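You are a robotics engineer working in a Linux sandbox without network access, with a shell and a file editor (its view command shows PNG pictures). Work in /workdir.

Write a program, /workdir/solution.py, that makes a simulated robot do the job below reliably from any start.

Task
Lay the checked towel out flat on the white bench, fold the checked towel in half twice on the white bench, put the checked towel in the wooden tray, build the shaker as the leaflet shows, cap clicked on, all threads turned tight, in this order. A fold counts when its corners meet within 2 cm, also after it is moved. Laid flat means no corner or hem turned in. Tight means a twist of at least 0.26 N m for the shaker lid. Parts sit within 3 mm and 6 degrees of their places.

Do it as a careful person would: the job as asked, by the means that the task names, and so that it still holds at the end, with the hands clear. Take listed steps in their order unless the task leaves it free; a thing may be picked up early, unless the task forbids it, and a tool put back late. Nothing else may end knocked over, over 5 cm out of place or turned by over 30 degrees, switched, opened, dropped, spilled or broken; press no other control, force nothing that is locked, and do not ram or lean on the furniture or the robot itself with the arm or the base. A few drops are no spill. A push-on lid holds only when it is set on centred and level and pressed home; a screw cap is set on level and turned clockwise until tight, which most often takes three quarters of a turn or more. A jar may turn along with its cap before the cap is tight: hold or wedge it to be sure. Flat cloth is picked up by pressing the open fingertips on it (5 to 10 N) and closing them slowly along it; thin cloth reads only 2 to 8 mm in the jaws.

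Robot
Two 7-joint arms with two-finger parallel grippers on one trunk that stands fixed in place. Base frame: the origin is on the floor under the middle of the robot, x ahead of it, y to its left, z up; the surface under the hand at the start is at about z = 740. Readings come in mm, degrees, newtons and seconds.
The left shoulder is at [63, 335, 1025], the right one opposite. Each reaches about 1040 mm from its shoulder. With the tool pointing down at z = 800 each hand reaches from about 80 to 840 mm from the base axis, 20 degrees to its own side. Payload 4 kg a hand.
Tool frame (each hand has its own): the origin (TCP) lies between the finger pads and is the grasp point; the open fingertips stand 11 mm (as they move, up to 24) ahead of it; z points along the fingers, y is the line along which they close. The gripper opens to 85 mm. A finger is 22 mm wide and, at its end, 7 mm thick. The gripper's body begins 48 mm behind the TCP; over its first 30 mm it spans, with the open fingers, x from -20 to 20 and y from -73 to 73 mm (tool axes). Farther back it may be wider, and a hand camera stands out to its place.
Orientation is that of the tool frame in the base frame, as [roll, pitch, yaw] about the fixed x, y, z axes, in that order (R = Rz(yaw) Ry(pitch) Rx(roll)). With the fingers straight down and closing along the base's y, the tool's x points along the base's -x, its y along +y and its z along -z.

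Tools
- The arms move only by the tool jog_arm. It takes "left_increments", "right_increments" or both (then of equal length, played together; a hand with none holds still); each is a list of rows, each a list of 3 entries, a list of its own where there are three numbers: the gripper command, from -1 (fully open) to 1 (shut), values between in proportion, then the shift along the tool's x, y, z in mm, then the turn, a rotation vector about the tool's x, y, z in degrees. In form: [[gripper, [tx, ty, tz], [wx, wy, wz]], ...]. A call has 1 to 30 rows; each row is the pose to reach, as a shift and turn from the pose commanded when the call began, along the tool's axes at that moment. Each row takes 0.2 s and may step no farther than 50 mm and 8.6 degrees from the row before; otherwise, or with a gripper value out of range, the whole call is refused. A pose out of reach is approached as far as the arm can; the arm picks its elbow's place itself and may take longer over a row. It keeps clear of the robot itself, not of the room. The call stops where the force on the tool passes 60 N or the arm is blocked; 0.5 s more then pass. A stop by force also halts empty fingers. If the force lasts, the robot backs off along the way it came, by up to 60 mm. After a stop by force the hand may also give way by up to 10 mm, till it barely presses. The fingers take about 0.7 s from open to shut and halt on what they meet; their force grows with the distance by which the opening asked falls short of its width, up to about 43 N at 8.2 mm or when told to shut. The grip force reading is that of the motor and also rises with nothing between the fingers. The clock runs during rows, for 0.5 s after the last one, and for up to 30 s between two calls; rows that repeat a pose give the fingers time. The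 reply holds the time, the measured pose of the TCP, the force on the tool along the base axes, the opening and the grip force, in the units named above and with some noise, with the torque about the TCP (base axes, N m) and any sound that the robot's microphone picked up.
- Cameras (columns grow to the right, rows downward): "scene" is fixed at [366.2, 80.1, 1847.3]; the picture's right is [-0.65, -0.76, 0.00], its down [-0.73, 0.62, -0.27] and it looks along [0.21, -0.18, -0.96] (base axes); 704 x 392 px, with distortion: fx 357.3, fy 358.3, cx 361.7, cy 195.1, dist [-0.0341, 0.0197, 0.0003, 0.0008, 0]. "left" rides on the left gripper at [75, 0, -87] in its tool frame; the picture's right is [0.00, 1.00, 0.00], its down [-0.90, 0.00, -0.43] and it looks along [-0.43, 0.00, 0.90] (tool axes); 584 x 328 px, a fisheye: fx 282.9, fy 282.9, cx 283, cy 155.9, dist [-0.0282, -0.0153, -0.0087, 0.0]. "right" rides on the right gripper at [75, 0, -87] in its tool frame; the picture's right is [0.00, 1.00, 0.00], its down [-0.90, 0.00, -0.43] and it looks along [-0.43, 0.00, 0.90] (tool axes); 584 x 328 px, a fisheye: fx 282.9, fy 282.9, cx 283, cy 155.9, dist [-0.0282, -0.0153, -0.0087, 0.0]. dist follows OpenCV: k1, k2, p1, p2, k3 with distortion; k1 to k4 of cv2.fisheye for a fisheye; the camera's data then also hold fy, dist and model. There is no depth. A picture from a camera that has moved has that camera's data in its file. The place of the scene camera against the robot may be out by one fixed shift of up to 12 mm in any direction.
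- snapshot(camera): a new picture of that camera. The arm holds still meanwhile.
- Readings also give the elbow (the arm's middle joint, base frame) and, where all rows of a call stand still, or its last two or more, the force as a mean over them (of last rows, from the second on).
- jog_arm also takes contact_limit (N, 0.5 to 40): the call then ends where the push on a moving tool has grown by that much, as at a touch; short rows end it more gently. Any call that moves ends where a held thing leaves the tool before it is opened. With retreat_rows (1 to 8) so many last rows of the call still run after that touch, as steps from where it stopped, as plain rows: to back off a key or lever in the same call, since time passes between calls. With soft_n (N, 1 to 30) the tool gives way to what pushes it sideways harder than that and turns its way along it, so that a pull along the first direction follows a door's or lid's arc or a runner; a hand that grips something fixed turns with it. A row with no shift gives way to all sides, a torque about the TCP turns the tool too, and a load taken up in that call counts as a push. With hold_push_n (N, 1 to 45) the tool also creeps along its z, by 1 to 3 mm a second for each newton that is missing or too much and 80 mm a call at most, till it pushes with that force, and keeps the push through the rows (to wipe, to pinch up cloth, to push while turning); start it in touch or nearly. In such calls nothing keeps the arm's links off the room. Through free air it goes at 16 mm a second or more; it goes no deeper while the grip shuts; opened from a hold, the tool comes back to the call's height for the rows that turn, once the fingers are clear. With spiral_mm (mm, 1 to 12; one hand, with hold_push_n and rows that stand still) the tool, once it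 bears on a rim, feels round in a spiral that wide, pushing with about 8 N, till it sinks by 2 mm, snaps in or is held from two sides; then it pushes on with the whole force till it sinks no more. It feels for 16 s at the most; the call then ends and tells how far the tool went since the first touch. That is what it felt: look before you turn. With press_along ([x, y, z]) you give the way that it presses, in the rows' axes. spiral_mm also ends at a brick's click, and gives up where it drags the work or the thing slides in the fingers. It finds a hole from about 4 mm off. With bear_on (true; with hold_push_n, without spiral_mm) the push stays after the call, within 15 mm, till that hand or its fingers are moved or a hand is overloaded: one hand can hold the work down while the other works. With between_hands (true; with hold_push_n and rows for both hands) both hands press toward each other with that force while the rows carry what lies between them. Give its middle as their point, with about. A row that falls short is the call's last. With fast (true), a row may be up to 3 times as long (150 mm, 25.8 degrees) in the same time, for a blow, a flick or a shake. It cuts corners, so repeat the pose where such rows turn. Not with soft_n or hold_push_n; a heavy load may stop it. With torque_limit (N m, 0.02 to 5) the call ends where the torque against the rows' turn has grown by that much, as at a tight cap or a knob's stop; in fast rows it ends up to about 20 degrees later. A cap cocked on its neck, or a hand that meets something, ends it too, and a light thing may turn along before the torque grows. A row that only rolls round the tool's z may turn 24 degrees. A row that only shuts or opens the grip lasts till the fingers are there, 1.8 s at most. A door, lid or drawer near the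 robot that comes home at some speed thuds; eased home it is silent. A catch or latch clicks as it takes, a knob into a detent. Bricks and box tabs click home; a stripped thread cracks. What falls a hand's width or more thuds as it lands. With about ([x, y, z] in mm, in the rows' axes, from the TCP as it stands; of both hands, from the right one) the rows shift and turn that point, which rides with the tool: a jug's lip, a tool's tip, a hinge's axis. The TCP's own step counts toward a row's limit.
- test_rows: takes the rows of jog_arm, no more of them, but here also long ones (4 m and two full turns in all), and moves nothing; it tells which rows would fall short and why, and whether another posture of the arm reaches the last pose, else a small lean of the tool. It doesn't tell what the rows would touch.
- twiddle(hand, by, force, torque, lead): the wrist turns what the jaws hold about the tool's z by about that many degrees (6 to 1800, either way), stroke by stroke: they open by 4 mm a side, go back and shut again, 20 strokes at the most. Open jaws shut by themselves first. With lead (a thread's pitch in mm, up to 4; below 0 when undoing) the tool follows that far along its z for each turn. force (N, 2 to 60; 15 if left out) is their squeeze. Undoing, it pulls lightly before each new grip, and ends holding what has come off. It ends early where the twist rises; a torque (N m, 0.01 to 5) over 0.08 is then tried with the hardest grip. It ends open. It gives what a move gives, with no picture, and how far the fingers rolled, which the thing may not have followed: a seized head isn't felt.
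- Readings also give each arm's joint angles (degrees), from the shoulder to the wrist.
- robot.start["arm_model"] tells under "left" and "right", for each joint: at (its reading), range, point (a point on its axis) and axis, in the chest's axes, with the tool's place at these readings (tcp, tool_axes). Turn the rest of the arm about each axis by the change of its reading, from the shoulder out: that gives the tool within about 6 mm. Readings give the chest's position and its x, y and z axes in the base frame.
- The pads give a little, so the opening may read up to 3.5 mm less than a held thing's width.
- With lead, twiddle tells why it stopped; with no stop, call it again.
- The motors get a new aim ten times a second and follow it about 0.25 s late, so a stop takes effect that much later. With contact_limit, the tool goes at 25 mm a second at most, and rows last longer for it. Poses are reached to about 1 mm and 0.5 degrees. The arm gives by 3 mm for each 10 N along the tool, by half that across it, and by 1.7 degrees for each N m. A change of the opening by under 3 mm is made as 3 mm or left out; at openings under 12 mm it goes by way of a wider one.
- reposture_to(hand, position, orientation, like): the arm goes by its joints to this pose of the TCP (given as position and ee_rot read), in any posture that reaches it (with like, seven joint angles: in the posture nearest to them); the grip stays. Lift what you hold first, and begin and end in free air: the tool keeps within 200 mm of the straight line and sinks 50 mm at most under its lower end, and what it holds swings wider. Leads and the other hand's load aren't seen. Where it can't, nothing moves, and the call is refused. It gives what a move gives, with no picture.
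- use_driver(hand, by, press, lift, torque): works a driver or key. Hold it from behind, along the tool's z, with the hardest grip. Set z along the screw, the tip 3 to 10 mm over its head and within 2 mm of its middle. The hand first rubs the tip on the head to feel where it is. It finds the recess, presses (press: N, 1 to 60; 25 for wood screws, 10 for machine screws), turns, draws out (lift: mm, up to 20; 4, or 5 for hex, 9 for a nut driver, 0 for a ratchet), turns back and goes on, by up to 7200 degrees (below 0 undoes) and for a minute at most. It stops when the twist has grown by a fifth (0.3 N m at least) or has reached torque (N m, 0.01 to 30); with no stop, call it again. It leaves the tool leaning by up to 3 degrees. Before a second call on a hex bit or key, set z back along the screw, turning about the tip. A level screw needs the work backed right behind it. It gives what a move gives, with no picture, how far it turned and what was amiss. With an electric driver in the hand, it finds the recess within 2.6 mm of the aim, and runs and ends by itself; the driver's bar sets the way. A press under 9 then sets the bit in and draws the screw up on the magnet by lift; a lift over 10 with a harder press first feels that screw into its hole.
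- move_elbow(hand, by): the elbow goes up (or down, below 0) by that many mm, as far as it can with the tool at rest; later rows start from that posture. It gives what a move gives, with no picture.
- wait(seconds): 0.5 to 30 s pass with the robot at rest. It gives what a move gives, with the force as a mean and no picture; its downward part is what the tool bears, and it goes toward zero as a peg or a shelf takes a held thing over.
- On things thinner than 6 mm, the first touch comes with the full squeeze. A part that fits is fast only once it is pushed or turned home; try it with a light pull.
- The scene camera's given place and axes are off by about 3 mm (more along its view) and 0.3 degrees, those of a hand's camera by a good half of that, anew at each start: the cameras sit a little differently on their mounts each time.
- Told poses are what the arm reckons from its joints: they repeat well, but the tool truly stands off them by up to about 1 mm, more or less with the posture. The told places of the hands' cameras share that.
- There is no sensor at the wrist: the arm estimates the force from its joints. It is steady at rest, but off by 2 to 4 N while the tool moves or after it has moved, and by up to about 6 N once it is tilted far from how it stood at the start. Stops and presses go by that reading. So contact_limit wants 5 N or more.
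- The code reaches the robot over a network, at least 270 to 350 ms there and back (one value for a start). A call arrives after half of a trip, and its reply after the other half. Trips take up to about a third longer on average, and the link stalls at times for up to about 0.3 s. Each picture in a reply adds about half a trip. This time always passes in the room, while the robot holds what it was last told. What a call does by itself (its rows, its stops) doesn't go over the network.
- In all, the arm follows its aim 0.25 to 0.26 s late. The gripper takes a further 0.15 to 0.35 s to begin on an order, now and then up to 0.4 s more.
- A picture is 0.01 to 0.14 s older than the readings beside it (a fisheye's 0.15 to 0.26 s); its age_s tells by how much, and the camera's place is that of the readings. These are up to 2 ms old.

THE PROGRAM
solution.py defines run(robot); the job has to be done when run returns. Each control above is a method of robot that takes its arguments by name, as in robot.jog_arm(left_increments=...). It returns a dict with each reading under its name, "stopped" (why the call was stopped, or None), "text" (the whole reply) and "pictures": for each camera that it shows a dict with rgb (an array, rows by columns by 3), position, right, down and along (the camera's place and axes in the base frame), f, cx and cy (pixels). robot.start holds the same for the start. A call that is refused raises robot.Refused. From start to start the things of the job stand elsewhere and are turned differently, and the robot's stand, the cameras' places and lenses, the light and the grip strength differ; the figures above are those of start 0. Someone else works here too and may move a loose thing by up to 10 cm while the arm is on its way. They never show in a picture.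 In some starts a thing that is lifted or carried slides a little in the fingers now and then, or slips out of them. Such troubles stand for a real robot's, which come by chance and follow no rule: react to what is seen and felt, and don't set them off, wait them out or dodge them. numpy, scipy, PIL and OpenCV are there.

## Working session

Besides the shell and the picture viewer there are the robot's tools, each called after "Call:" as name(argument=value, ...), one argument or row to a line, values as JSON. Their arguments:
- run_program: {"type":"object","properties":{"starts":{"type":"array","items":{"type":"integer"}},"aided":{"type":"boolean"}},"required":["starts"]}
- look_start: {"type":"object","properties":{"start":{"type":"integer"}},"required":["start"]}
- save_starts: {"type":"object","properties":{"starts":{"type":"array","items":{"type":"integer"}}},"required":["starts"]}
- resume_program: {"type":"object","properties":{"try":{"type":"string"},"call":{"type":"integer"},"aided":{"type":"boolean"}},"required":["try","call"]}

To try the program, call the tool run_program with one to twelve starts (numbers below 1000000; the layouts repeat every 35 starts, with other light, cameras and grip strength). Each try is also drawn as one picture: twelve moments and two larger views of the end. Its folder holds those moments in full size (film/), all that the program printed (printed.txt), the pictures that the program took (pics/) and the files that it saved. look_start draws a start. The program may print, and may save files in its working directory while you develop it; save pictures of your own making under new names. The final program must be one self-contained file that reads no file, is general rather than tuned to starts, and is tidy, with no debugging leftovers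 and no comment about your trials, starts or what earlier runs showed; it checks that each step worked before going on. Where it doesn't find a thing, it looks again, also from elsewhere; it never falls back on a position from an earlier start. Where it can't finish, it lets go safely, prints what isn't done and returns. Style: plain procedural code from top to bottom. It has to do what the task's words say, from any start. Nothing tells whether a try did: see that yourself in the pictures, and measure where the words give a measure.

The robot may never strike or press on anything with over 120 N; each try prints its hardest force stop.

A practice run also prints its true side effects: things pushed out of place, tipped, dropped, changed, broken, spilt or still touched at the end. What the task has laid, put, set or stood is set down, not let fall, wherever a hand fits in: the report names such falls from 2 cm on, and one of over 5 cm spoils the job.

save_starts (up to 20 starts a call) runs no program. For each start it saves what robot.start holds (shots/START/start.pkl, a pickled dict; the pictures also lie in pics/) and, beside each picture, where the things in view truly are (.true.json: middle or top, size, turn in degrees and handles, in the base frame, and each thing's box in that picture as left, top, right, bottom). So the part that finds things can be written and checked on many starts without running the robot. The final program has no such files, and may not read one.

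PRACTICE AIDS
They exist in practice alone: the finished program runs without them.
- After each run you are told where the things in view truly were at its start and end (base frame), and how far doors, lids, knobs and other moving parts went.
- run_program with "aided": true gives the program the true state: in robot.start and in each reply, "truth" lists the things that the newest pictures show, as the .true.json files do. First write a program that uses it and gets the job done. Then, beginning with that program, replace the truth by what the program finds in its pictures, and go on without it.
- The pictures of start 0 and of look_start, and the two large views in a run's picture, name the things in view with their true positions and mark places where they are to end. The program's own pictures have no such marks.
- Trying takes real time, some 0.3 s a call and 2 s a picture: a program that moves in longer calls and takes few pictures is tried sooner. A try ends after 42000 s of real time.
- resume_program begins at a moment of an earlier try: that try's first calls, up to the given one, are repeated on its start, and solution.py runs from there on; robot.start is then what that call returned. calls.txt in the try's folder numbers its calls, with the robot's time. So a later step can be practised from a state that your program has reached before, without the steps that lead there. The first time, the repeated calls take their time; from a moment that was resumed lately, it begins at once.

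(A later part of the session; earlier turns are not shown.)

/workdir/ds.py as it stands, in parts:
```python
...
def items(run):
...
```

Call:
run_program(
  starts=[1202,1203,1204,1206,1207,1208,1209,1210,1211,1212,1213,1214],
)

```text
start 1202: the program ran to its end; ended at 610 s after 225 calls; force stops 0; side effects: none; picture: runs/068_start1202/film.png
truly, at the start (base frame, mm): checked towel middle [554.0, -120.0, 743.0], its own corners [[347.0, 43.0, 744.0], [586.0, -129.0, 743.0], [723.0, -298.0, 741.0], [488.0, -103.0, 742.0]], 57% lying open; white bench top [680.0, 210.0, 740.0], turned -90.0 degrees; linen tray top [601.0, 196.0, 746.0], turned -94.0 degrees; shaker bottle middle [692.0, -368.0, 815.0], turned -129.0 degrees; wire mixing ball middle [430.0, -367.0, 767.0], turned 108.0 degrees; strainer middle [517.0, -321.0, 767.0], turned -87.0 degrees; carry ring middle [567.0, -411.0, 752.0], turned 131.0 degrees; shaker lid middle [422.0, -444.0, 767.0], turned -91.0 degrees; spout cap middle [346.0, -375.0, 750.0], turned 140.0 degrees; grey draining board middle [519.0, -363.0, 746.0], turned -87.0 degrees; wooden tray middle [601.0, 196.0, 752.0], turned -94.0 degrees; shaker leaflet middle [870.0, -174.0, 873.0], turned -83.0 degrees
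truly, at the end (base frame, mm): checked towel middle [600.0, 188.0, 750.0], its own corners [[483.0, 134.0, 753.0], [484.0, 132.0, 747.0], [484.0, 129.0, 749.0], [484.0, 128.0, 750.0]], 27% lying open; white bench top [680.0, 210.0, 740.0], turned -90.0 degrees; linen tray top [601.0, 196.0, 746.0], turned -94.0 degrees; shaker bottle middle [581.0, -101.0, 815.0], turned -130.0 degrees; carry ring middle [569.0, -106.0, 868.0], turned 108.0 degrees; shaker lid middle [581.0, -101.0, 893.0], turned -93.0 degrees; spout cap middle [581.0, -101.0, 906.0], turned 142.0 degrees; wooden tray middle [601.0, 196.0, 752.0], turned -94.0 degrees; grey draining board middle [519.0, -363.0, 746.0], turned -87.0 degrees; shaker leaflet middle [896.0, -177.0, 873.0], turned -87.0 degrees; pink t-shirt middle [521.0, 483.0, 773.0], its own corners (two of the hem, then the upper outer ends) [[516.0, 485.0, 768.0], [520.0, 457.0, 741.0], [539.0, 532.0, 741.0], [565.0, 384.0, 741.0]], the middle of its top edge [593.0, 473.0, 742.0], 18% lying open
The towel lies folded in the tray and the shaker is built.

start 1203: the program ran to its end; ended at 704 s after 267 calls; force stops 0; side effects: none; picture: runs/068_start1203/film.png
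truly, at the start (base frame, mm): checked towel middle [504.0, -120.0, 743.0], its own corners [[297.0, 43.0, 744.0], [536.0, -129.0, 743.0], [673.0, -298.0, 741.0], [438.0, -103.0, 742.0]], 57% lying open; white bench top [630.0, 210.0, 740.0], turned -90.0 degrees; linen tray top [523.0, 216.0, 746.0], turned -93.0 degrees; shaker bottle middle [707.0, -437.0, 769.0], turned 82.0 degrees; wire mixing ball middle [370.0, -318.0, 768.0], turned -90.0 degrees; strainer middle [630.0, -366.0, 759.0], turned 91.0 degrees; carry ring middle [458.0, -402.0, 752.0], turned -90.0 degrees; shaker lid middle [362.0, -402.0, 767.0], turned -90.0 degrees; spout cap middle [296.0, -473.0, 750.0], turned -153.0 degrees; grey draining board middle [460.0, -360.0, 746.0], turned -90.0 degrees; wooden tray middle [523.0, 216.0, 752.0], turned -93.0 degrees; shaker leaflet middle [826.0, -210.0, 873.0], turned -96.0 degrees
truly, at the end (base frame, mm): checked towel middle [517.0, 209.0, 751.0], its own corners [[399.0, 155.0, 752.0], [400.0, 159.0, 747.0], [399.0, 153.0, 749.0], [401.0, 150.0, 750.0]], 27% lying open; white bench top [630.0, 210.0, 740.0], turned -90.0 degrees; linen tray top [523.0, 216.0, 746.0], turned -93.0 degrees; shaker bottle middle [534.0, -100.0, 815.0], turned 155.0 degrees; carry ring middle [548.0, -102.0, 868.0], turned -100.0 degrees; shaker lid middle [534.0, -100.0, 893.0], turned -93.0 degrees; spout cap middle [534.0, -100.0, 906.0], turned -150.0 degrees; wooden tray middle [523.0, 216.0, 752.0], turned -93.0 degrees; grey draining board middle [460.0, -359.0, 746.0], turned -90.0 degrees; shaker leaflet middle [850.0, -210.0, 873.0], turned -94.0 degrees; pink t-shirt middle [471.0, 483.0, 773.0], its own corners (two of the hem, then the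 upper outer ends) [[466.0, 485.0, 768.0], [470.0, 457.0, 741.0], [489.0, 532.0, 741.0], [515.0, 384.0, 741.0]], the middle of its top edge [543.0, 473.0, 742.0], 18% lying open
The towel lies folded in the tray and the shaker is built.

start 1204: the program ran to its end; ended at 621 s after 226 calls; force stops 0; side effects: none; picture: runs/068_start1204/film.png
truly, at the start (base frame, mm): checked towel middle [504.0, -120.0, 743.0], its own corners [[297.0, 43.0, 744.0], [536.0, -129.0, 743.0], [673.0, -298.0, 741.0], [438.0, -103.0, 742.0]], 57% lying open; white bench top [630.0, 210.0, 740.0], turned -90.0 degrees; linen tray top [490.0, 222.0, 746.0], turned -84.0 degrees; shaker bottle middle [681.0, -453.0, 815.0], turned 141.0 degrees; wire mixing ball middle [370.0, -318.0, 768.0], turned -90.0 degrees; strainer middle [460.0, -318.0, 767.0], turned -90.0 degrees; carry ring middle [693.0, -360.0, 744.0], turned 85.0 degrees; shaker lid middle [309.0, -379.0, 764.0], turned -1.0 degrees; spout cap middle [363.0, -466.0, 750.0], turned 48.0 degrees; grey draining board middle [460.0, -360.0, 746.0], turned -90.0 degrees; wooden tray middle [490.0, 222.0, 752.0], turned -84.0 degrees
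truly, at the end (base frame, mm): checked towel middle [493.0, 215.0, 750.0], its own corners [[387.0, 139.0, 752.0], [392.0, 139.0, 747.0], [393.0, 134.0, 748.0], [389.0, 136.0, 750.0]], 27% lying open; white bench top [630.0, 210.0, 740.0], turned -90.0 degrees; linen tray top [490.0, 222.0, 746.0], turned -84.0 degrees; shaker bottle middle [532.0, -100.0, 815.0], turned 140.0 degrees; carry ring middle [519.0, -97.0, 868.0], turned 76.0 degrees; shaker lid middle [532.0, -100.0, 893.0], turned -4.0 degrees; spout cap middle [532.0, -100.0, 906.0], turned 45.0 degrees; wooden tray middle [490.0, 222.0, 752.0], turned -84.0 degrees; grey draining board middle [460.0, -360.0, 746.0], turned -90.0 degrees; shaker leaflet middle [861.0, -235.0, 873.0], turned -88.0 degrees; pink t-shirt middle [471.0, 483.0, 773.0], its own corners (two of the hem, then the upper outer ends) [[466.0, 485.0, 768.0], [470.0, 457.0, 741.0], [489.0, 532.0, 741.0], [515.0, 384.0, 741.0]], the middle of its top edge [543.0, 473.0, 742.0], 18% lying open
The towel lies folded in the tray and the shaker is built.

start 1206: the program ran to its end; ended at 658 s after 240 calls; force stops 0; side effects: none; picture: runs/068_start1206/film.png
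truly, at the start (base frame, mm): checked towel middle [554.0, -170.0, 743.0], its own corners [[347.0, -7.0, 744.0], [586.0, -179.0, 743.0], [723.0, -348.0, 741.0], [488.0, -153.0, 742.0]], 57% lying open; white bench top [680.0, 160.0, 740.0], turned -90.0 degrees; linen tray top [559.0, 119.0, 746.0], turned -88.0 degrees; shaker bottle middle [635.0, -469.0, 823.0], turned -106.0 degrees; wire mixing ball middle [419.0, -368.0, 768.0], turned -89.0 degrees; strainer middle [509.0, -367.0, 767.0], turned -89.0 degrees; carry ring middle [509.0, -451.0, 752.0], turned -89.0 degrees; shaker lid middle [367.0, -493.0, 763.0], turned -11.0 degrees; spout cap middle [657.0, -406.0, 754.0], turned 91.0 degrees; wooden tray middle [559.0, 119.0, 752.0], turned -88.0 degrees; grey draining board middle [510.0, -409.0, 746.0], turned -89.0 degrees
truly, at the end (base frame, mm): checked towel middle [559.0, 154.0, 751.0], its own corners [[446.0, 95.0, 754.0], [451.0, 86.0, 747.0], [447.0, 84.0, 749.0], [447.0, 87.0, 750.0]], 27% lying open; white bench top [680.0, 160.0, 740.0], turned -90.0 degrees; linen tray top [558.0, 158.0, 746.0], turned -88.0 degrees; shaker bottle middle [582.0, -149.0, 815.0], turned -104.0 degrees; carry ring middle [594.0, -149.0, 868.0], turned -89.0 degrees; shaker lid middle [582.0, -149.0, 893.0], turned -18.0 degrees; spout cap middle [582.0, -149.0, 906.0], turned 90.0 degrees; wooden tray middle [558.0, 158.0, 752.0], turned -88.0 degrees; grey draining board middle [510.0, -409.0, 746.0], turned -89.0 degrees; shaker leaflet middle [891.0, -284.0, 873.0], turned -90.0 degrees; pink t-shirt middle [521.0, 433.0, 773.0], its own corners (two of the hem, then the upper outer ends) [[516.0, 434.0, 768.0], [520.0, 407.0, 741.0], [539.0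, 482.0, 741.0], [565.0, 334.0, 741.0]], the middle of its top edge [593.0, 423.0, 742.0], 18% lying open
The towel lies folded in the tray and the shaker is built.

start 1207: the program ran to its end; ended at 642 s after 245 calls; force stops 0; side effects: none; picture: runs/068_start1207/film.png
truly, at the start (base frame, mm): checked towel middle [454.0, -220.0, 743.0], its own corners [[247.0, -57.0, 744.0], [486.0, -229.0, 743.0], [623.0, -398.0, 741.0], [388.0, -203.0, 742.0]], 57% lying open; white bench top [580.0, 110.0, 740.0], turned -90.0 degrees; linen tray top [469.0, 131.0, 746.0], turned -78.0 degrees; shaker bottle middle [495.0, -505.0, 823.0], turned -90.0 degrees; wire mixing ball middle [315.0, -424.0, 768.0], turned -90.0 degrees; strainer middle [596.0, -502.0, 759.0], turned -90.0 degrees; carry ring middle [404.0, -509.0, 752.0], turned -90.0 degrees; shaker lid middle [307.0, -508.0, 767.0], turned -90.0 degrees; spout cap middle [628.0, -424.0, 750.0], turned -145.0 degrees; wooden tray middle [469.0, 131.0, 752.0], turned -78.0 degrees; grey draining board middle [405.0, -467.0, 746.0], turned -90.0 degrees
truly, at the end (base frame, mm): checked towel middle [473.0, 113.0, 750.0], its own corners [[379.0, 27.0, 755.0], [376.0, 28.0, 747.0], [378.0, 24.0, 748.0], [383.0, 19.0, 752.0]], 27% lying open; white bench top [580.0, 110.0, 740.0], turned -90.0 degrees; linen tray top [469.0, 131.0, 746.0], turned -78.0 degrees; shaker bottle middle [485.0, -201.0, 815.0], turned -95.0 degrees; carry ring middle [497.0, -195.0, 868.0], turned -63.0 degrees; shaker lid middle [485.0, -201.0, 893.0], turned -98.0 degrees; spout cap middle [485.0, -201.0, 906.0], turned -144.0 degrees; wooden tray middle [469.0, 131.0, 752.0], turned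 -78.0 degrees; shaker leaflet middle [795.0, -275.0, 873.0], turned -91.0 degrees; grey draining board middle [406.0, -497.0, 746.0], turned -90.0 degrees; pink t-shirt middle [421.0, 383.0, 773.0], its own corners (two of the hem, then the upper outer ends) [[416.0, 385.0, 768.0], [420.0, 357.0, 741.0], [439.0, 432.0, 741.0], [465.0, 284.0, 741.0]], the middle of its top edge [493.0, 373.0, 742.0], 18% lying open
The towel lies folded in the tray and the shaker is built.

start 1208: the program ran to its end; ended at 645 s after 240 calls; force stops 0; side effects: none; picture: runs/068_start1208/film.png
truly, at the start (base frame, mm): checked towel middle [604.0, -70.0, 743.0], its own corners [[397.0, 93.0, 744.0], [636.0, -79.0, 743.0], [773.0, -248.0, 741.0], [538.0, -53.0, 742.0]], 57% lying open; white bench top [730.0, 260.0, 740.0], turned -90.0 degrees; linen tray top [584.0, 286.0, 746.0], turned -75.0 degrees; shaker bottle middle [748.0, -337.0, 815.0], turned -87.0 degrees; wire mixing ball middle [468.0, -169.0, 759.0], turned 126.0 degrees; strainer middle [562.0, -280.0, 767.0], turned -90.0 degrees; carry ring middle [591.0, -378.0, 752.0], turned -31.0 degrees; shaker lid middle [450.0, -410.0, 764.0], turned 130.0 degrees; spout cap middle [647.0, -280.0, 758.0], turned -90.0 degrees; grey draining board middle [562.0, -322.0, 746.0], turned -90.0 degrees; wooden tray middle [584.0, 286.0, 752.0], turned -75.0 degrees
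truly, at the end (base frame, mm): checked towel middle [581.0, 276.0, 750.0], its own corners [[483.0, 192.0, 754.0], [487.0, 184.0, 747.0], [490.0, 184.0, 749.0], [488.0, 182.0, 750.0]], 27% lying open; white bench top [730.0, 260.0, 740.0], turned -90.0 degrees; linen tray top [584.0, 286.0, 746.0], turned -75.0 degrees; shaker bottle middle [580.0, -48.0, 815.0], turned -86.0 degrees; carry ring middle [591.0, -40.0, 868.0], turned -51.0 degrees; shaker lid middle [580.0, -48.0, 893.0], turned 125.0 degrees; spout cap middle [580.0, -48.0, 906.0], turned -91.0 degrees; wooden tray middle [584.0, 286.0, 752.0], turned -75.0 degrees; grey draining board middle [562.0, -322.0, 746.0], turned -90.0 degrees; shaker leaflet middle [943.0, -148.0, 873.0], turned -89.0 degrees; pink t-shirt middle [571.0, 533.0, 773.0], its own corners (two of the hem, then the upper outer ends) [[566.0, 534.0, 768.0], [570.0, 507.0, 741.0], [589.0, 582.0, 741.0], [615.0, 434.0, 741.0]], the middle of its top edge [643.0, 523.0, 742.0], 18% lying open
The towel lies folded in the tray and the shaker is built.

start 1209: the program ran to its end; ended at 806 s after 294 calls; force stops 0; side effects: none; picture: runs/068_start1209/film.png
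truly, at the start (base frame, mm): checked towel middle [554.0, -170.0, 743.0], its own corners [[347.0, -7.0, 744.0], [586.0, -179.0, 743.0], [723.0, -348.0, 741.0], [488.0, -153.0, 742.0]], 57% lying open; white bench top [680.0, 160.0, 740.0], turned -90.0 degrees; linen tray top [593.0, 160.0, 746.0], turned -98.0 degrees; shaker bottle middle [600.0, -448.0, 823.0], turned -90.0 degrees; wire mixing ball middle [391.0, -287.0, 759.0], turned -95.0 degrees; strainer middle [499.0, -430.0, 767.0], turned 33.0 degrees; carry ring middle [707.0, -427.0, 744.0], turned -93.0 degrees; shaker lid middle [412.0, -452.0, 767.0], turned -90.0 degrees; spout cap middle [595.0, -368.0, 758.0], turned -90.0 degrees; grey draining board middle [510.0, -410.0, 746.0], turned -90.0 degrees
truly, at the end (base frame, mm): checked towel middle [592.0, 148.0, 750.0], its own corners [[471.0, 105.0, 751.0], [468.0, 109.0, 747.0], [470.0, 107.0, 748.0], [470.0, 101.0, 749.0]], 27% lying open; white bench top [680.0, 160.0, 740.0], turned -90.0 degrees; linen tray top [593.0, 160.0, 746.0], turned -98.0 degrees; shaker bottle middle [580.0, -149.0, 815.0], turned 35.0 degrees; carry ring middle [592.0, -151.0, 868.0], turned -100.0 degrees; shaker lid middle [580.0, -149.0, 893.0], turned -90.0 degrees; spout cap middle [580.0, -149.0, 906.0], turned 145.0 degrees; wooden tray middle [593.0, 160.0, 752.0], turned -98.0 degrees; grey draining board middle [510.0, -410.0, 746.0], turned -90.0 degrees; shaker leaflet middle [898.0, -215.0, 873.0], turned -94.0 degrees; pink t-shirt middle [521.0, 433.0, 773.0], its own corners (two of the hem, then the upper outer ends) [[516.0, 435.0, 768.0], [520.0, 407.0, 741.0], [539.0, 482.0, 741.0], [565.0, 334.0, 741.0]], the middle of its top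 edge [593.0, 423.0, 742.0], 18% lying open
The towel lies folded in the tray and the shaker is built.

start 1210: the program ran to its end; ended at 619 s after 234 calls; force stops 0; side effects: none; picture: runs/068_start1210/film.png
truly, at the start (base frame, mm): checked towel middle [454.0, -170.0, 743.0], its own corners [[247.0, -7.0, 744.0], [486.0, -179.0, 743.0], [623.0, -348.0, 741.0], [388.0, -153.0, 742.0]], 57% lying open; white bench top [580.0, 160.0, 740.0], turned -90.0 degrees; linen tray top [465.0, 153.0, 746.0], turned -93.0 degrees; shaker bottle middle [637.0, -453.0, 815.0], turned 126.0 degrees; wire mixing ball middle [359.0, -403.0, 767.0], turned -75.0 degrees; strainer middle [398.0, -375.0, 767.0], turned -94.0 degrees; carry ring middle [390.0, -458.0, 752.0], turned -94.0 degrees; shaker lid middle [245.0, -492.0, 763.0], turned 131.0 degrees; spout cap middle [268.0, -394.0, 758.0], turned 14.0 degrees; grey draining board middle [395.0, -416.0, 746.0], turned -94.0 degrees; wooden tray middle [465.0, 153.0, 752.0], turned -93.0 degrees
truly, at the end (base frame, mm): checked towel middle [463.0, 143.0, 751.0], its own corners [[343.0, 93.0, 752.0], [349.0, 87.0, 747.0], [345.0, 87.0, 749.0], [345.0, 86.0, 750.0]], 27% lying open; white bench top [580.0, 160.0, 740.0], turned -90.0 degrees; linen tray top [465.0, 153.0, 746.0], turned -93.0 degrees; shaker bottle middle [482.0, -147.0, 815.0], turned 127.0 degrees; carry ring middle [493.0, -155.0, 868.0], turned -123.0 degrees; shaker lid middle [482.0, -147.0, 893.0], turned 122.0 degrees; spout cap middle [482.0, -147.0, 906.0], turned 11.0 degrees; wooden tray middle [465.0, 153.0, 752.0], turned -93.0 degrees; shaker leaflet middle [782.0, -170.0, 873.0], turned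 -91.0 degrees; grey draining board middle [395.0, -416.0, 746.0], turned -95.0 degrees; pink t-shirt middle [421.0, 433.0, 773.0], its own corners (two of the hem, then the upper outer ends) [[416.0, 435.0, 768.0], [420.0, 407.0, 741.0], [439.0, 482.0, 741.0], [465.0, 334.0, 741.0]], the middle of its top edge [493.0, 423.0, 742.0], 18% lying open
The towel lies folded in the tray and the shaker is built.

start 1211: the program ran to its end; ended at 685 s after 253 calls; force stops 0; side effects: none; picture: runs/068_start1211/film.png
truly, at the start (base frame, mm): checked towel middle [554.0, -170.0, 743.0], its own corners [[347.0, -7.0, 744.0], [586.0, -179.0, 743.0], [723.0, -348.0, 741.0], [488.0, -153.0, 742.0]], 57% lying open; white bench top [680.0, 160.0, 740.0], turned -90.0 degrees; linen tray top [576.0, 113.0, 746.0], turned -93.0 degrees; shaker bottle middle [696.0, -445.0, 815.0], turned -160.0 degrees; wire mixing ball middle [454.0, -475.0, 767.0], turned 165.0 degrees; strainer middle [489.0, -384.0, 767.0], turned -89.0 degrees; carry ring middle [381.0, -471.0, 752.0], turned -3.0 degrees; shaker lid middle [591.0, -458.0, 767.0], turned -96.0 degrees; spout cap middle [518.0, -518.0, 754.0], turned -173.0 degrees; wooden tray middle [576.0, 113.0, 752.0], turned -93.0 degrees; grey draining board middle [490.0, -426.0, 746.0], turned -89.0 degrees
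truly, at the end (base frame, mm): checked towel middle [581.0, 138.0, 750.0], its own corners [[460.0, 84.0, 752.0], [464.0, 82.0, 747.0], [466.0, 82.0, 749.0], [466.0, 76.0, 750.0]], 27% lying open; white bench top [680.0, 160.0, 740.0], turned -90.0 degrees; linen tray top [579.0, 151.0, 746.0], turned -93.0 degrees; shaker bottle middle [581.0, -149.0, 815.0], turned -161.0 degrees; carry ring middle [592.0, -143.0, 868.0], turned -57.0 degrees; shaker lid middle [581.0, -149.0, 893.0], turned -107.0 degrees; spout cap middle [581.0, -149.0, 906.0], turned 150.0 degrees; wooden tray middle [579.0, 151.0, 752.0], turned -93.0 degrees; shaker leaflet middle [896.0, -269.0, 873.0], turned -97.0 degrees; grey draining board middle [490.0, -425.0, 746.0], turned -89.0 degrees; pink t-shirt middle [521.0, 433.0, 773.0], its own corners (two of the hem, then the upper outer ends) [[516.0, 435.0, 768.0], [520.0, 407.0, 741.0], [539.0, 482.0, 741.0], [565.0, 334.0, 741.0]], the middle of its top edge [593.0, 423.0, 742.0], 18% lying open
The towel lies folded in the tray and the shaker is built.

start 1212: the program ran to its end; ended at 748 s after 278 calls; force stops 0; side effects: none; picture: runs/068_start1212/film.png
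truly, at the start (base frame, mm): checked towel middle [562.0, -138.0, 743.0], its own corners [[353.0, 22.0, 744.0], [594.0, -147.0, 743.0], [734.0, -314.0, 741.0], [496.0, -122.0, 742.0]], 58% lying open; white bench top [680.0, 160.0, 740.0], turned -90.0 degrees; linen tray top [575.0, 164.0, 746.0], turned -91.0 degrees; shaker bottle middle [600.0, -448.0, 823.0], turned -90.0 degrees; wire mixing ball middle [420.0, -368.0, 768.0], turned -90.0 degrees; strainer middle [705.0, -407.0, 759.0], turned 55.0 degrees; carry ring middle [508.0, -452.0, 752.0], turned -90.0 degrees; shaker lid middle [389.0, -451.0, 767.0], turned -157.0 degrees; spout cap middle [474.0, -383.0, 758.0], turned -126.0 degrees; grey draining board middle [510.0, -410.0, 746.0], turned -90.0 degrees
truly, at the end (base frame, mm): checked towel middle [578.0, 173.0, 750.0], its own corners [[461.0, 120.0, 752.0], [461.0, 122.0, 747.0], [461.0, 118.0, 748.0], [460.0, 115.0, 750.0]], 27% lying open; white bench top [680.0, 160.0, 740.0], turned -90.0 degrees; linen tray top [576.0, 188.0, 746.0], turned -92.0 degrees; shaker bottle middle [580.0, -117.0, 815.0], turned -90.0 degrees; carry ring middle [594.0, -114.0, 868.0], turned -80.0 degrees; shaker lid middle [580.0, -117.0, 893.0], turned -158.0 degrees; spout cap middle [580.0, -117.0, 906.0], turned -126.0 degrees; wooden tray middle [576.0, 188.0, 752.0], turned -92.0 degrees; grey draining board middle [510.0, -409.0, 746.0], turned -90.0 degrees; shaker leaflet middle [916.0, -253.0, 873.0], turned -90.0 degrees; pink t-shirt middle [521.0, 433.0, 773.0], its own corners (two of the hem, then the upper outer ends) [[516.0, 435.0, 768.0], [520.0, 407.0, 741.0], [539.0, 482.0, 741.0], [565.0, 334.0, 741.0]], the middle of its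 top edge [593.0, 423.0, 742.0], 18% lying open
The towel lies folded in the tray and the shaker is built.

start 1213: the program ran to its end; ended at 615 s after 225 calls; force stops 0; side effects: none; picture: runs/068_start1213/film.png
truly, at the start (base frame, mm): checked towel middle [554.0, -220.0, 743.0], its own corners [[347.0, -57.0, 744.0], [586.0, -229.0, 743.0], [723.0, -398.0, 741.0], [488.0, -203.0, 742.0]], 57% lying open; white bench top [680.0, 110.0, 740.0], turned -90.0 degrees; linen tray top [622.0, 133.0, 746.0], turned -85.0 degrees; shaker bottle middle [633.0, -518.0, 823.0], turned -33.0 degrees; wire mixing ball middle [420.0, -418.0, 768.0], turned -90.0 degrees; strainer middle [510.0, -418.0, 767.0], turned -90.0 degrees; carry ring middle [529.0, -534.0, 752.0], turned -139.0 degrees; shaker lid middle [416.0, -530.0, 767.0], turned -168.0 degrees; spout cap middle [348.0, -431.0, 750.0], turned -140.0 degrees; grey draining board middle [510.0, -460.0, 746.0], turned -90.0 degrees
truly, at the end (base frame, mm): checked towel middle [624.0, 127.0, 750.0], its own corners [[514.0, 60.0, 753.0], [515.0, 55.0, 747.0], [518.0, 52.0, 748.0], [515.0, 54.0, 750.0]], 27% lying open; white bench top [680.0, 110.0, 740.0], turned -90.0 degrees; linen tray top [622.0, 133.0, 746.0], turned -85.0 degrees; shaker bottle middle [581.0, -202.0, 815.0], turned -40.0 degrees; carry ring middle [593.0, -210.0, 868.0], turned -125.0 degrees; shaker lid middle [581.0, -202.0, 893.0], turned -179.0 degrees; spout cap middle [581.0, -202.0, 906.0], turned -143.0 degrees; wooden tray middle [622.0, 133.0, 752.0], turned -85.0 degrees; grey draining board middle [510.0, -460.0, 746.0], turned -90.0 degrees; shaker leaflet middle [909.0,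 -329.0, 873.0], turned -91.0 degrees; pink t-shirt middle [521.0, 383.0, 773.0], its own corners (two of the hem, then the upper outer ends) [[516.0, 384.0, 768.0], [520.0, 357.0, 741.0], [539.0, 432.0, 741.0], [565.0, 284.0, 741.0]], the middle of its top edge [593.0, 373.0, 742.0], 18% lying open
The towel lies folded in the tray and the shaker is built.

start 1214: the program ran to its end; ended at 924 s after 340 calls; force stops 0; side effects: none; picture: runs/068_start1214/film.png
truly, at the start (base frame, mm): checked towel middle [504.0, -170.0, 743.0], its own corners [[297.0, -7.0, 744.0], [536.0, -179.0, 743.0], [673.0, -348.0, 741.0], [438.0, -153.0, 742.0]], 57% lying open; white bench top [630.0, 160.0, 740.0], turned -90.0 degrees; linen tray top [548.0, 128.0, 746.0], turned -99.0 degrees; shaker bottle middle [550.0, -448.0, 823.0], turned -90.0 degrees; wire mixing ball middle [370.0, -368.0, 768.0], turned -90.0 degrees; strainer middle [647.0, -388.0, 759.0], turned 102.0 degrees; carry ring middle [467.0, -454.0, 752.0], turned 167.0 degrees; shaker lid middle [375.0, -457.0, 767.0], turned -180.0 degrees; spout cap middle [680.0, -467.0, 750.0], turned -64.0 degrees; grey draining board middle [460.0, -410.0, 746.0], turned -90.0 degrees; wooden tray middle [548.0, 128.0, 752.0], turned -99.0 degrees
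truly, at the end (base frame, mm): checked towel middle [551.0, 144.0, 751.0], its own corners [[426.0, 111.0, 754.0], [432.0, 100.0, 747.0], [430.0, 101.0, 749.0], [427.0, 98.0, 750.0]], 28% lying open; white bench top [630.0, 160.0, 740.0], turned -90.0 degrees; linen tray top [552.0, 152.0, 746.0], turned -99.0 degrees; shaker bottle middle [422.0, -151.0, 815.0], turned -89.0 degrees; carry ring middle [410.0, -157.0, 868.0], turned 121.0 degrees; shaker lid middle [422.0, -151.0, 893.0], turned 179.0 degrees; spout cap middle [422.0, -151.0, 906.0], turned 114.0 degrees; wooden tray middle [552.0, 152.0, 752.0], turned -99.0 degrees; grey draining board middle [469.0, -415.0, 746.0], turned -89.0 degrees; pink t-shirt middle [471.0, 433.0, 773.0], its own corners (two of the hem, then the upper outer ends) [[466.0, 435.0, 768.0], [470.0, 407.0, 741.0], [489.0, 482.0, 741.0], [515.0, 334.0, 741.0]], the middle of its top edge [543.0, 423.0, 742.0], 18% lying open; shaker leaflet middle [837.0, -265.0, 873.0], turned -86.0 degrees
The towel lies folded in the tray and the shaker is built.
```

```bash
cd /workdir; python3 - <<'EOF'
import numpy as np, itertools
C={1202:[[483,134,753],[484,132,747],[484,129,749],[484,128,750]],1203:[[399,155,752],[400,159,747],[399,153,749],[401,150,750]],1204:[[387,139,752],[392,139,747],[393,134,748],[389,136,750]],1206:[[446,95,754],[451,86,747],[447,84,749],[447,87,750]],1207:[[379,27,755],[376,28,747],[378,24,748],[383,19,752]],1208:[[483,192,754],[487,184,747],[490,184,749],[488,182,750]],1209:[[471,105,751],[468,109,747],[470,107,748],[470,101,749]],1210:[[343,93,752],[349,87,747],[345,87,749],[345,86,750]],1211:[[460,84,752],[464,82,747],[466,82,749],[466,76,750]],1212:[[461,120,752],[461,122,747],[461,118,748],[460,115,750]],1213:[[514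,60,753],[515,55,747],[518,52,748],[515,54,750]],1214:[[426,111,754],[432,100,747],[430,101,749],[427,98,750]]}
print({k:round(max(np.linalg.norm(np.subtract(a,b)) for a,b in itertools.combinations(v,2)),1) for k,v in C.items()})
EOF
cat runs/068_start1214/printed.txt; grep -n -i "#dev\|log(\|mark(\|tw(\|truth\|open(\|trial\|start [0-9]" solution.py; grep -n "#" solution.py | cut -c1-170; sed -n 1,30p solution.py; cmp solution.py final_068.py && echo same
```

```text
{1202: np.float64(6.8), 1203: np.float64(9.5), 1204: np.float64(8.8), 1206: np.float64(12.4), 1207: np.float64(12.4), 1208: np.float64(11.9), 1209: np.float64(8.5), 1210: np.float64(9.8), 1211: np.float64(10.2), 1212: np.float64(7.7), 1213: np.float64(10.2), 1214: np.float64(14.4)}
The towel lies folded in the tray and the shaker is built.
335:        return np.log(rgb.mean(-1) + 0.1) * plain
336:    grey = np.log(rgb.mean(-1) + 0.1)
539:        shade = cv2.GaussianBlur(np.log(sample(pic, points) + 0.1), (3, 5), 0)
615:    grey = cv2.blur(np.log(sample(pic, points).mean(-1) + 0.05), (1, 3))
626:        grey = np.log(sample(pic, points).mean(-1) + 0.05)
1387:    steps = [np.hypot(*np.gradient(cv2.GaussianBlur(np.log(sample(pic, points)[..., 0] + 0.1), (7, 7), 0))) for pic in pics]
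16:now = {}    # the robot, its last reply, what it has heard, and the opening last asked of each hand
17:aim = {}    # the yaw and tilt with which each hand carries the cloth
18:scene = {}  # what the cameras have found
25:# ---------------------------------------------------------------- geometry
147:# ---------------------------------------------------------------- readings and motion
253:# ---------------------------------------------------------------- pictures
255:PITCH = 39.0  # of the towel's checks
642:# ---------------------------------------------------------------- holding cloth
759:# ---------------------------------------------------------------- the towel
1207:# ---------------------------------------------------------------- the shaker's parts
1209:# Width in the jaws, opening to come down with, radius; over the part's foot: where the fingertips meet something, where they hold.
1212:# Height of a part's foot over the bench when it has been set on, how much more means that it stands on a rim, spirals to try then.
1214:RIM = 151  # height of the bottle's mouth
1215:# Where the right hand looks over the parts: ahead of the bench's edge, to the left of the towel's middle, pitch.
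1218:loose = {}  # the parts still to be put in, and where they were last seen
1219:misses = {}  # how often a part would not go on
1415:# ---------------------------------------------------------------- the bottle
1528:# ---------------------------------------------------------------- building the shaker
1700:# ---------------------------------------------------------------- the job
"""Lays the towel flat, folds it twice, puts it in the tray and builds the shaker. Units: mm, degrees, newtons."""
import math
import re

import cv2
import numpy as np
from scipy.optimize import least_squares, minimize
from scipy.spatial.transform import Rotation

TOP = 740.0
UP = np.array([0.0, 0.0, 1.0])
HANDS = ("left", "right")
SHOULDER = {"left": np.array([63.0, 335.0, 1025.0]), "right": np.array([63.0, -335.0, 1025.0])}
UPRIGHT = (0, 0, 0)

now = {}    # the robot, its last reply, what it has heard, and the opening last asked of each hand
aim = {}    # the yaw and tilt with which each hand carries the cloth
scene = {}  # what the cameras have found


class Trouble(Exception):
    """A step has not worked."""


# ---------------------------------------------------------------- geometry

def unit(v):
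    return np.array(v, float) / np.linalg.norm(v)


same
```

View /workdir/runs/068_start1214/film.png

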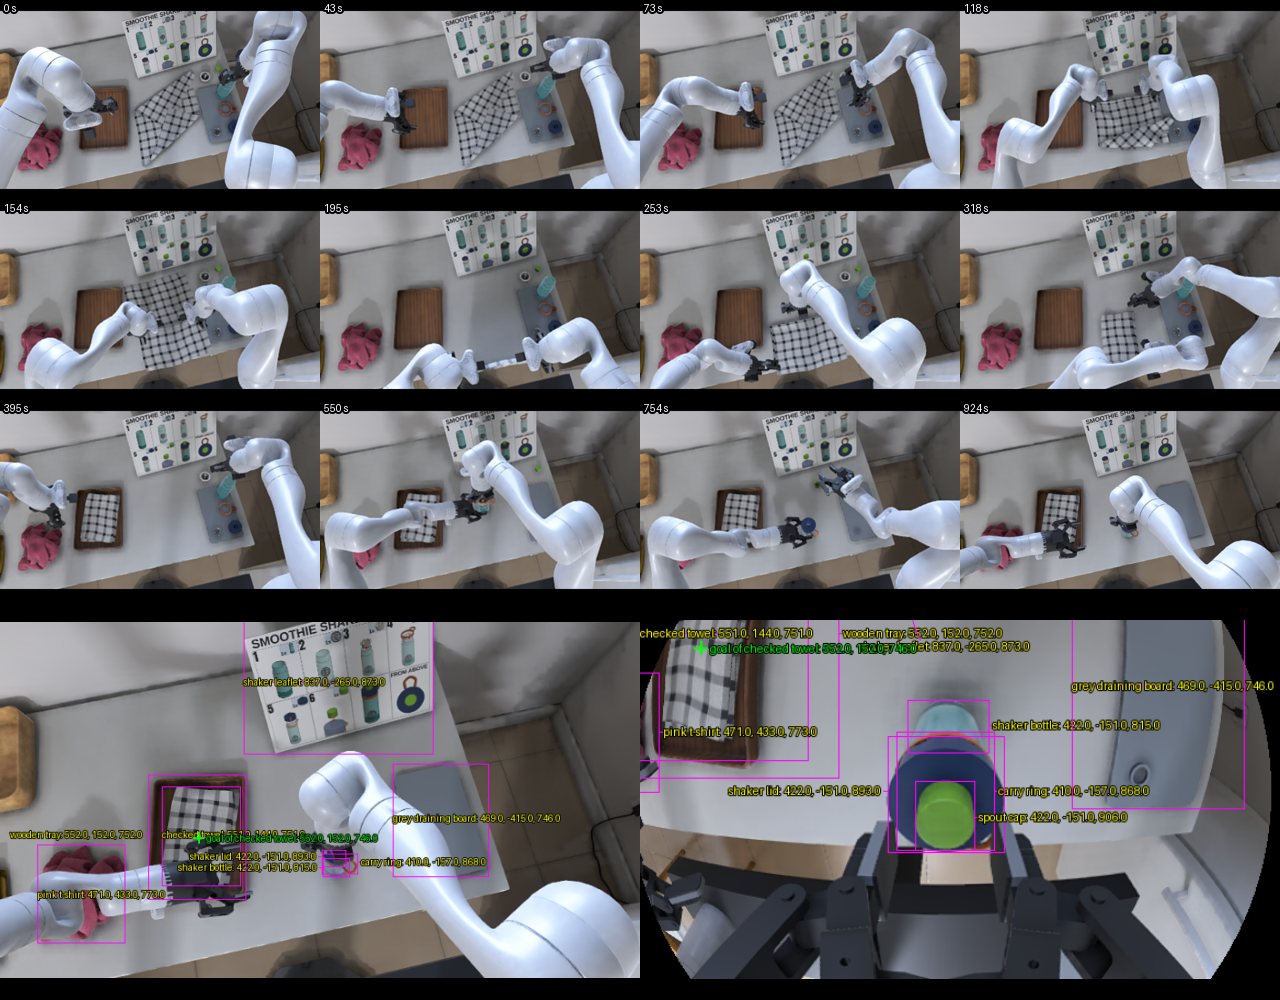

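```bash
cd /workdir && cmp solution.py final_068.py && echo same && python3 -m py_compile solution.py && wc -l solution.py && grep -nE "open\(|imwrite|imread|np\.load|np\.save|pickle|truth" solution.py | head; ls | head -50
```

```text
same
1745 solution.py
__pycache__
base.py
build.py
c2.py
c3.py
c4.py
cloth.py
ds.py
ed.py
elb.py
eyes.py
eyes2.py
final_035.py
final_054.py
final_062.py
final_064.py
final_068.py
ld.py
lg.sh
lg2.sh
lib0.py
mkwhich.py
mock.py
mock2.py
mont.py
old_solution_029.py
ov.py
ov2.py
pics
pv.py
runs
see.py
sh.py
shl.sh
shots
sm.py
sm2.py
sm3.py
solution.py
src
start0
t1.py
t10.py
t11.py
t12.py
t13.py
t14.py
t15.py
t16.py
```

```bash
cd /workdir && for d in runs/068*; do echo "== $d"; cat $d/printed.txt | tail -8; tail -1 $d/calls.txt | cut -c1-120; echo "stops:"; grep -ciE "left the|leaves|slip|thud" $d/calls.txt; done 2>&1 | head -120; ls runs/068_start1214; head -5 runs/068_start1214/calls.txt | cut -c1-250
```

```text
== runs/068_start1202
The towel lies folded in the tray and the shaker is built.
225 609.9 s jog_arm
stops:
0
== runs/068_start1203
The towel lies folded in the tray and the shaker is built.
266 704.3 s jog_arm
stops:
0
== runs/068_start1204
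The towel lies folded in the tray and the shaker is built.
226 621.1 s jog_arm
stops:
0
== runs/068_start1206
The towel lies folded in the tray and the shaker is built.
240 657.5 s jog_arm
stops:
0
== runs/068_start1207
The towel lies folded in the tray and the shaker is built.
245 642.2 s jog_arm
stops:
0
== runs/068_start1208
The towel lies folded in the tray and the shaker is built.
240 645.0 s jog_arm
stops:
0
== runs/068_start1209
The towel lies folded in the tray and the shaker is built.
294 805.7 s jog_arm
stops:
0
== runs/068_start1210
The towel lies folded in the tray and the shaker is built.
234 618.5 s jog_arm
stops:
0
== runs/068_start1211
The towel lies folded in the tray and the shaker is built.
253 684.4 s jog_arm
stops:
0
== runs/068_start1212
The towel lies folded in the tray and the shaker is built.
278 747.9 s jog_arm
stops:
0
== runs/068_start1213
The towel lies folded in the tray and the shaker is built.
225 614.9 s jog_arm
stops:
0
== runs/068_start1214
The towel lies folded in the tray and the shaker is built.
340 923.9 s jog_arm
stops:
0
calls.txt
film
film.png
pics
printed.txt
solution.py
1 3.1 s reposture_to
2 3.4 s snapshot
3 18.1 s reposture_to
4 20.2 s jog_arm
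5 20.5 s snapshot
```

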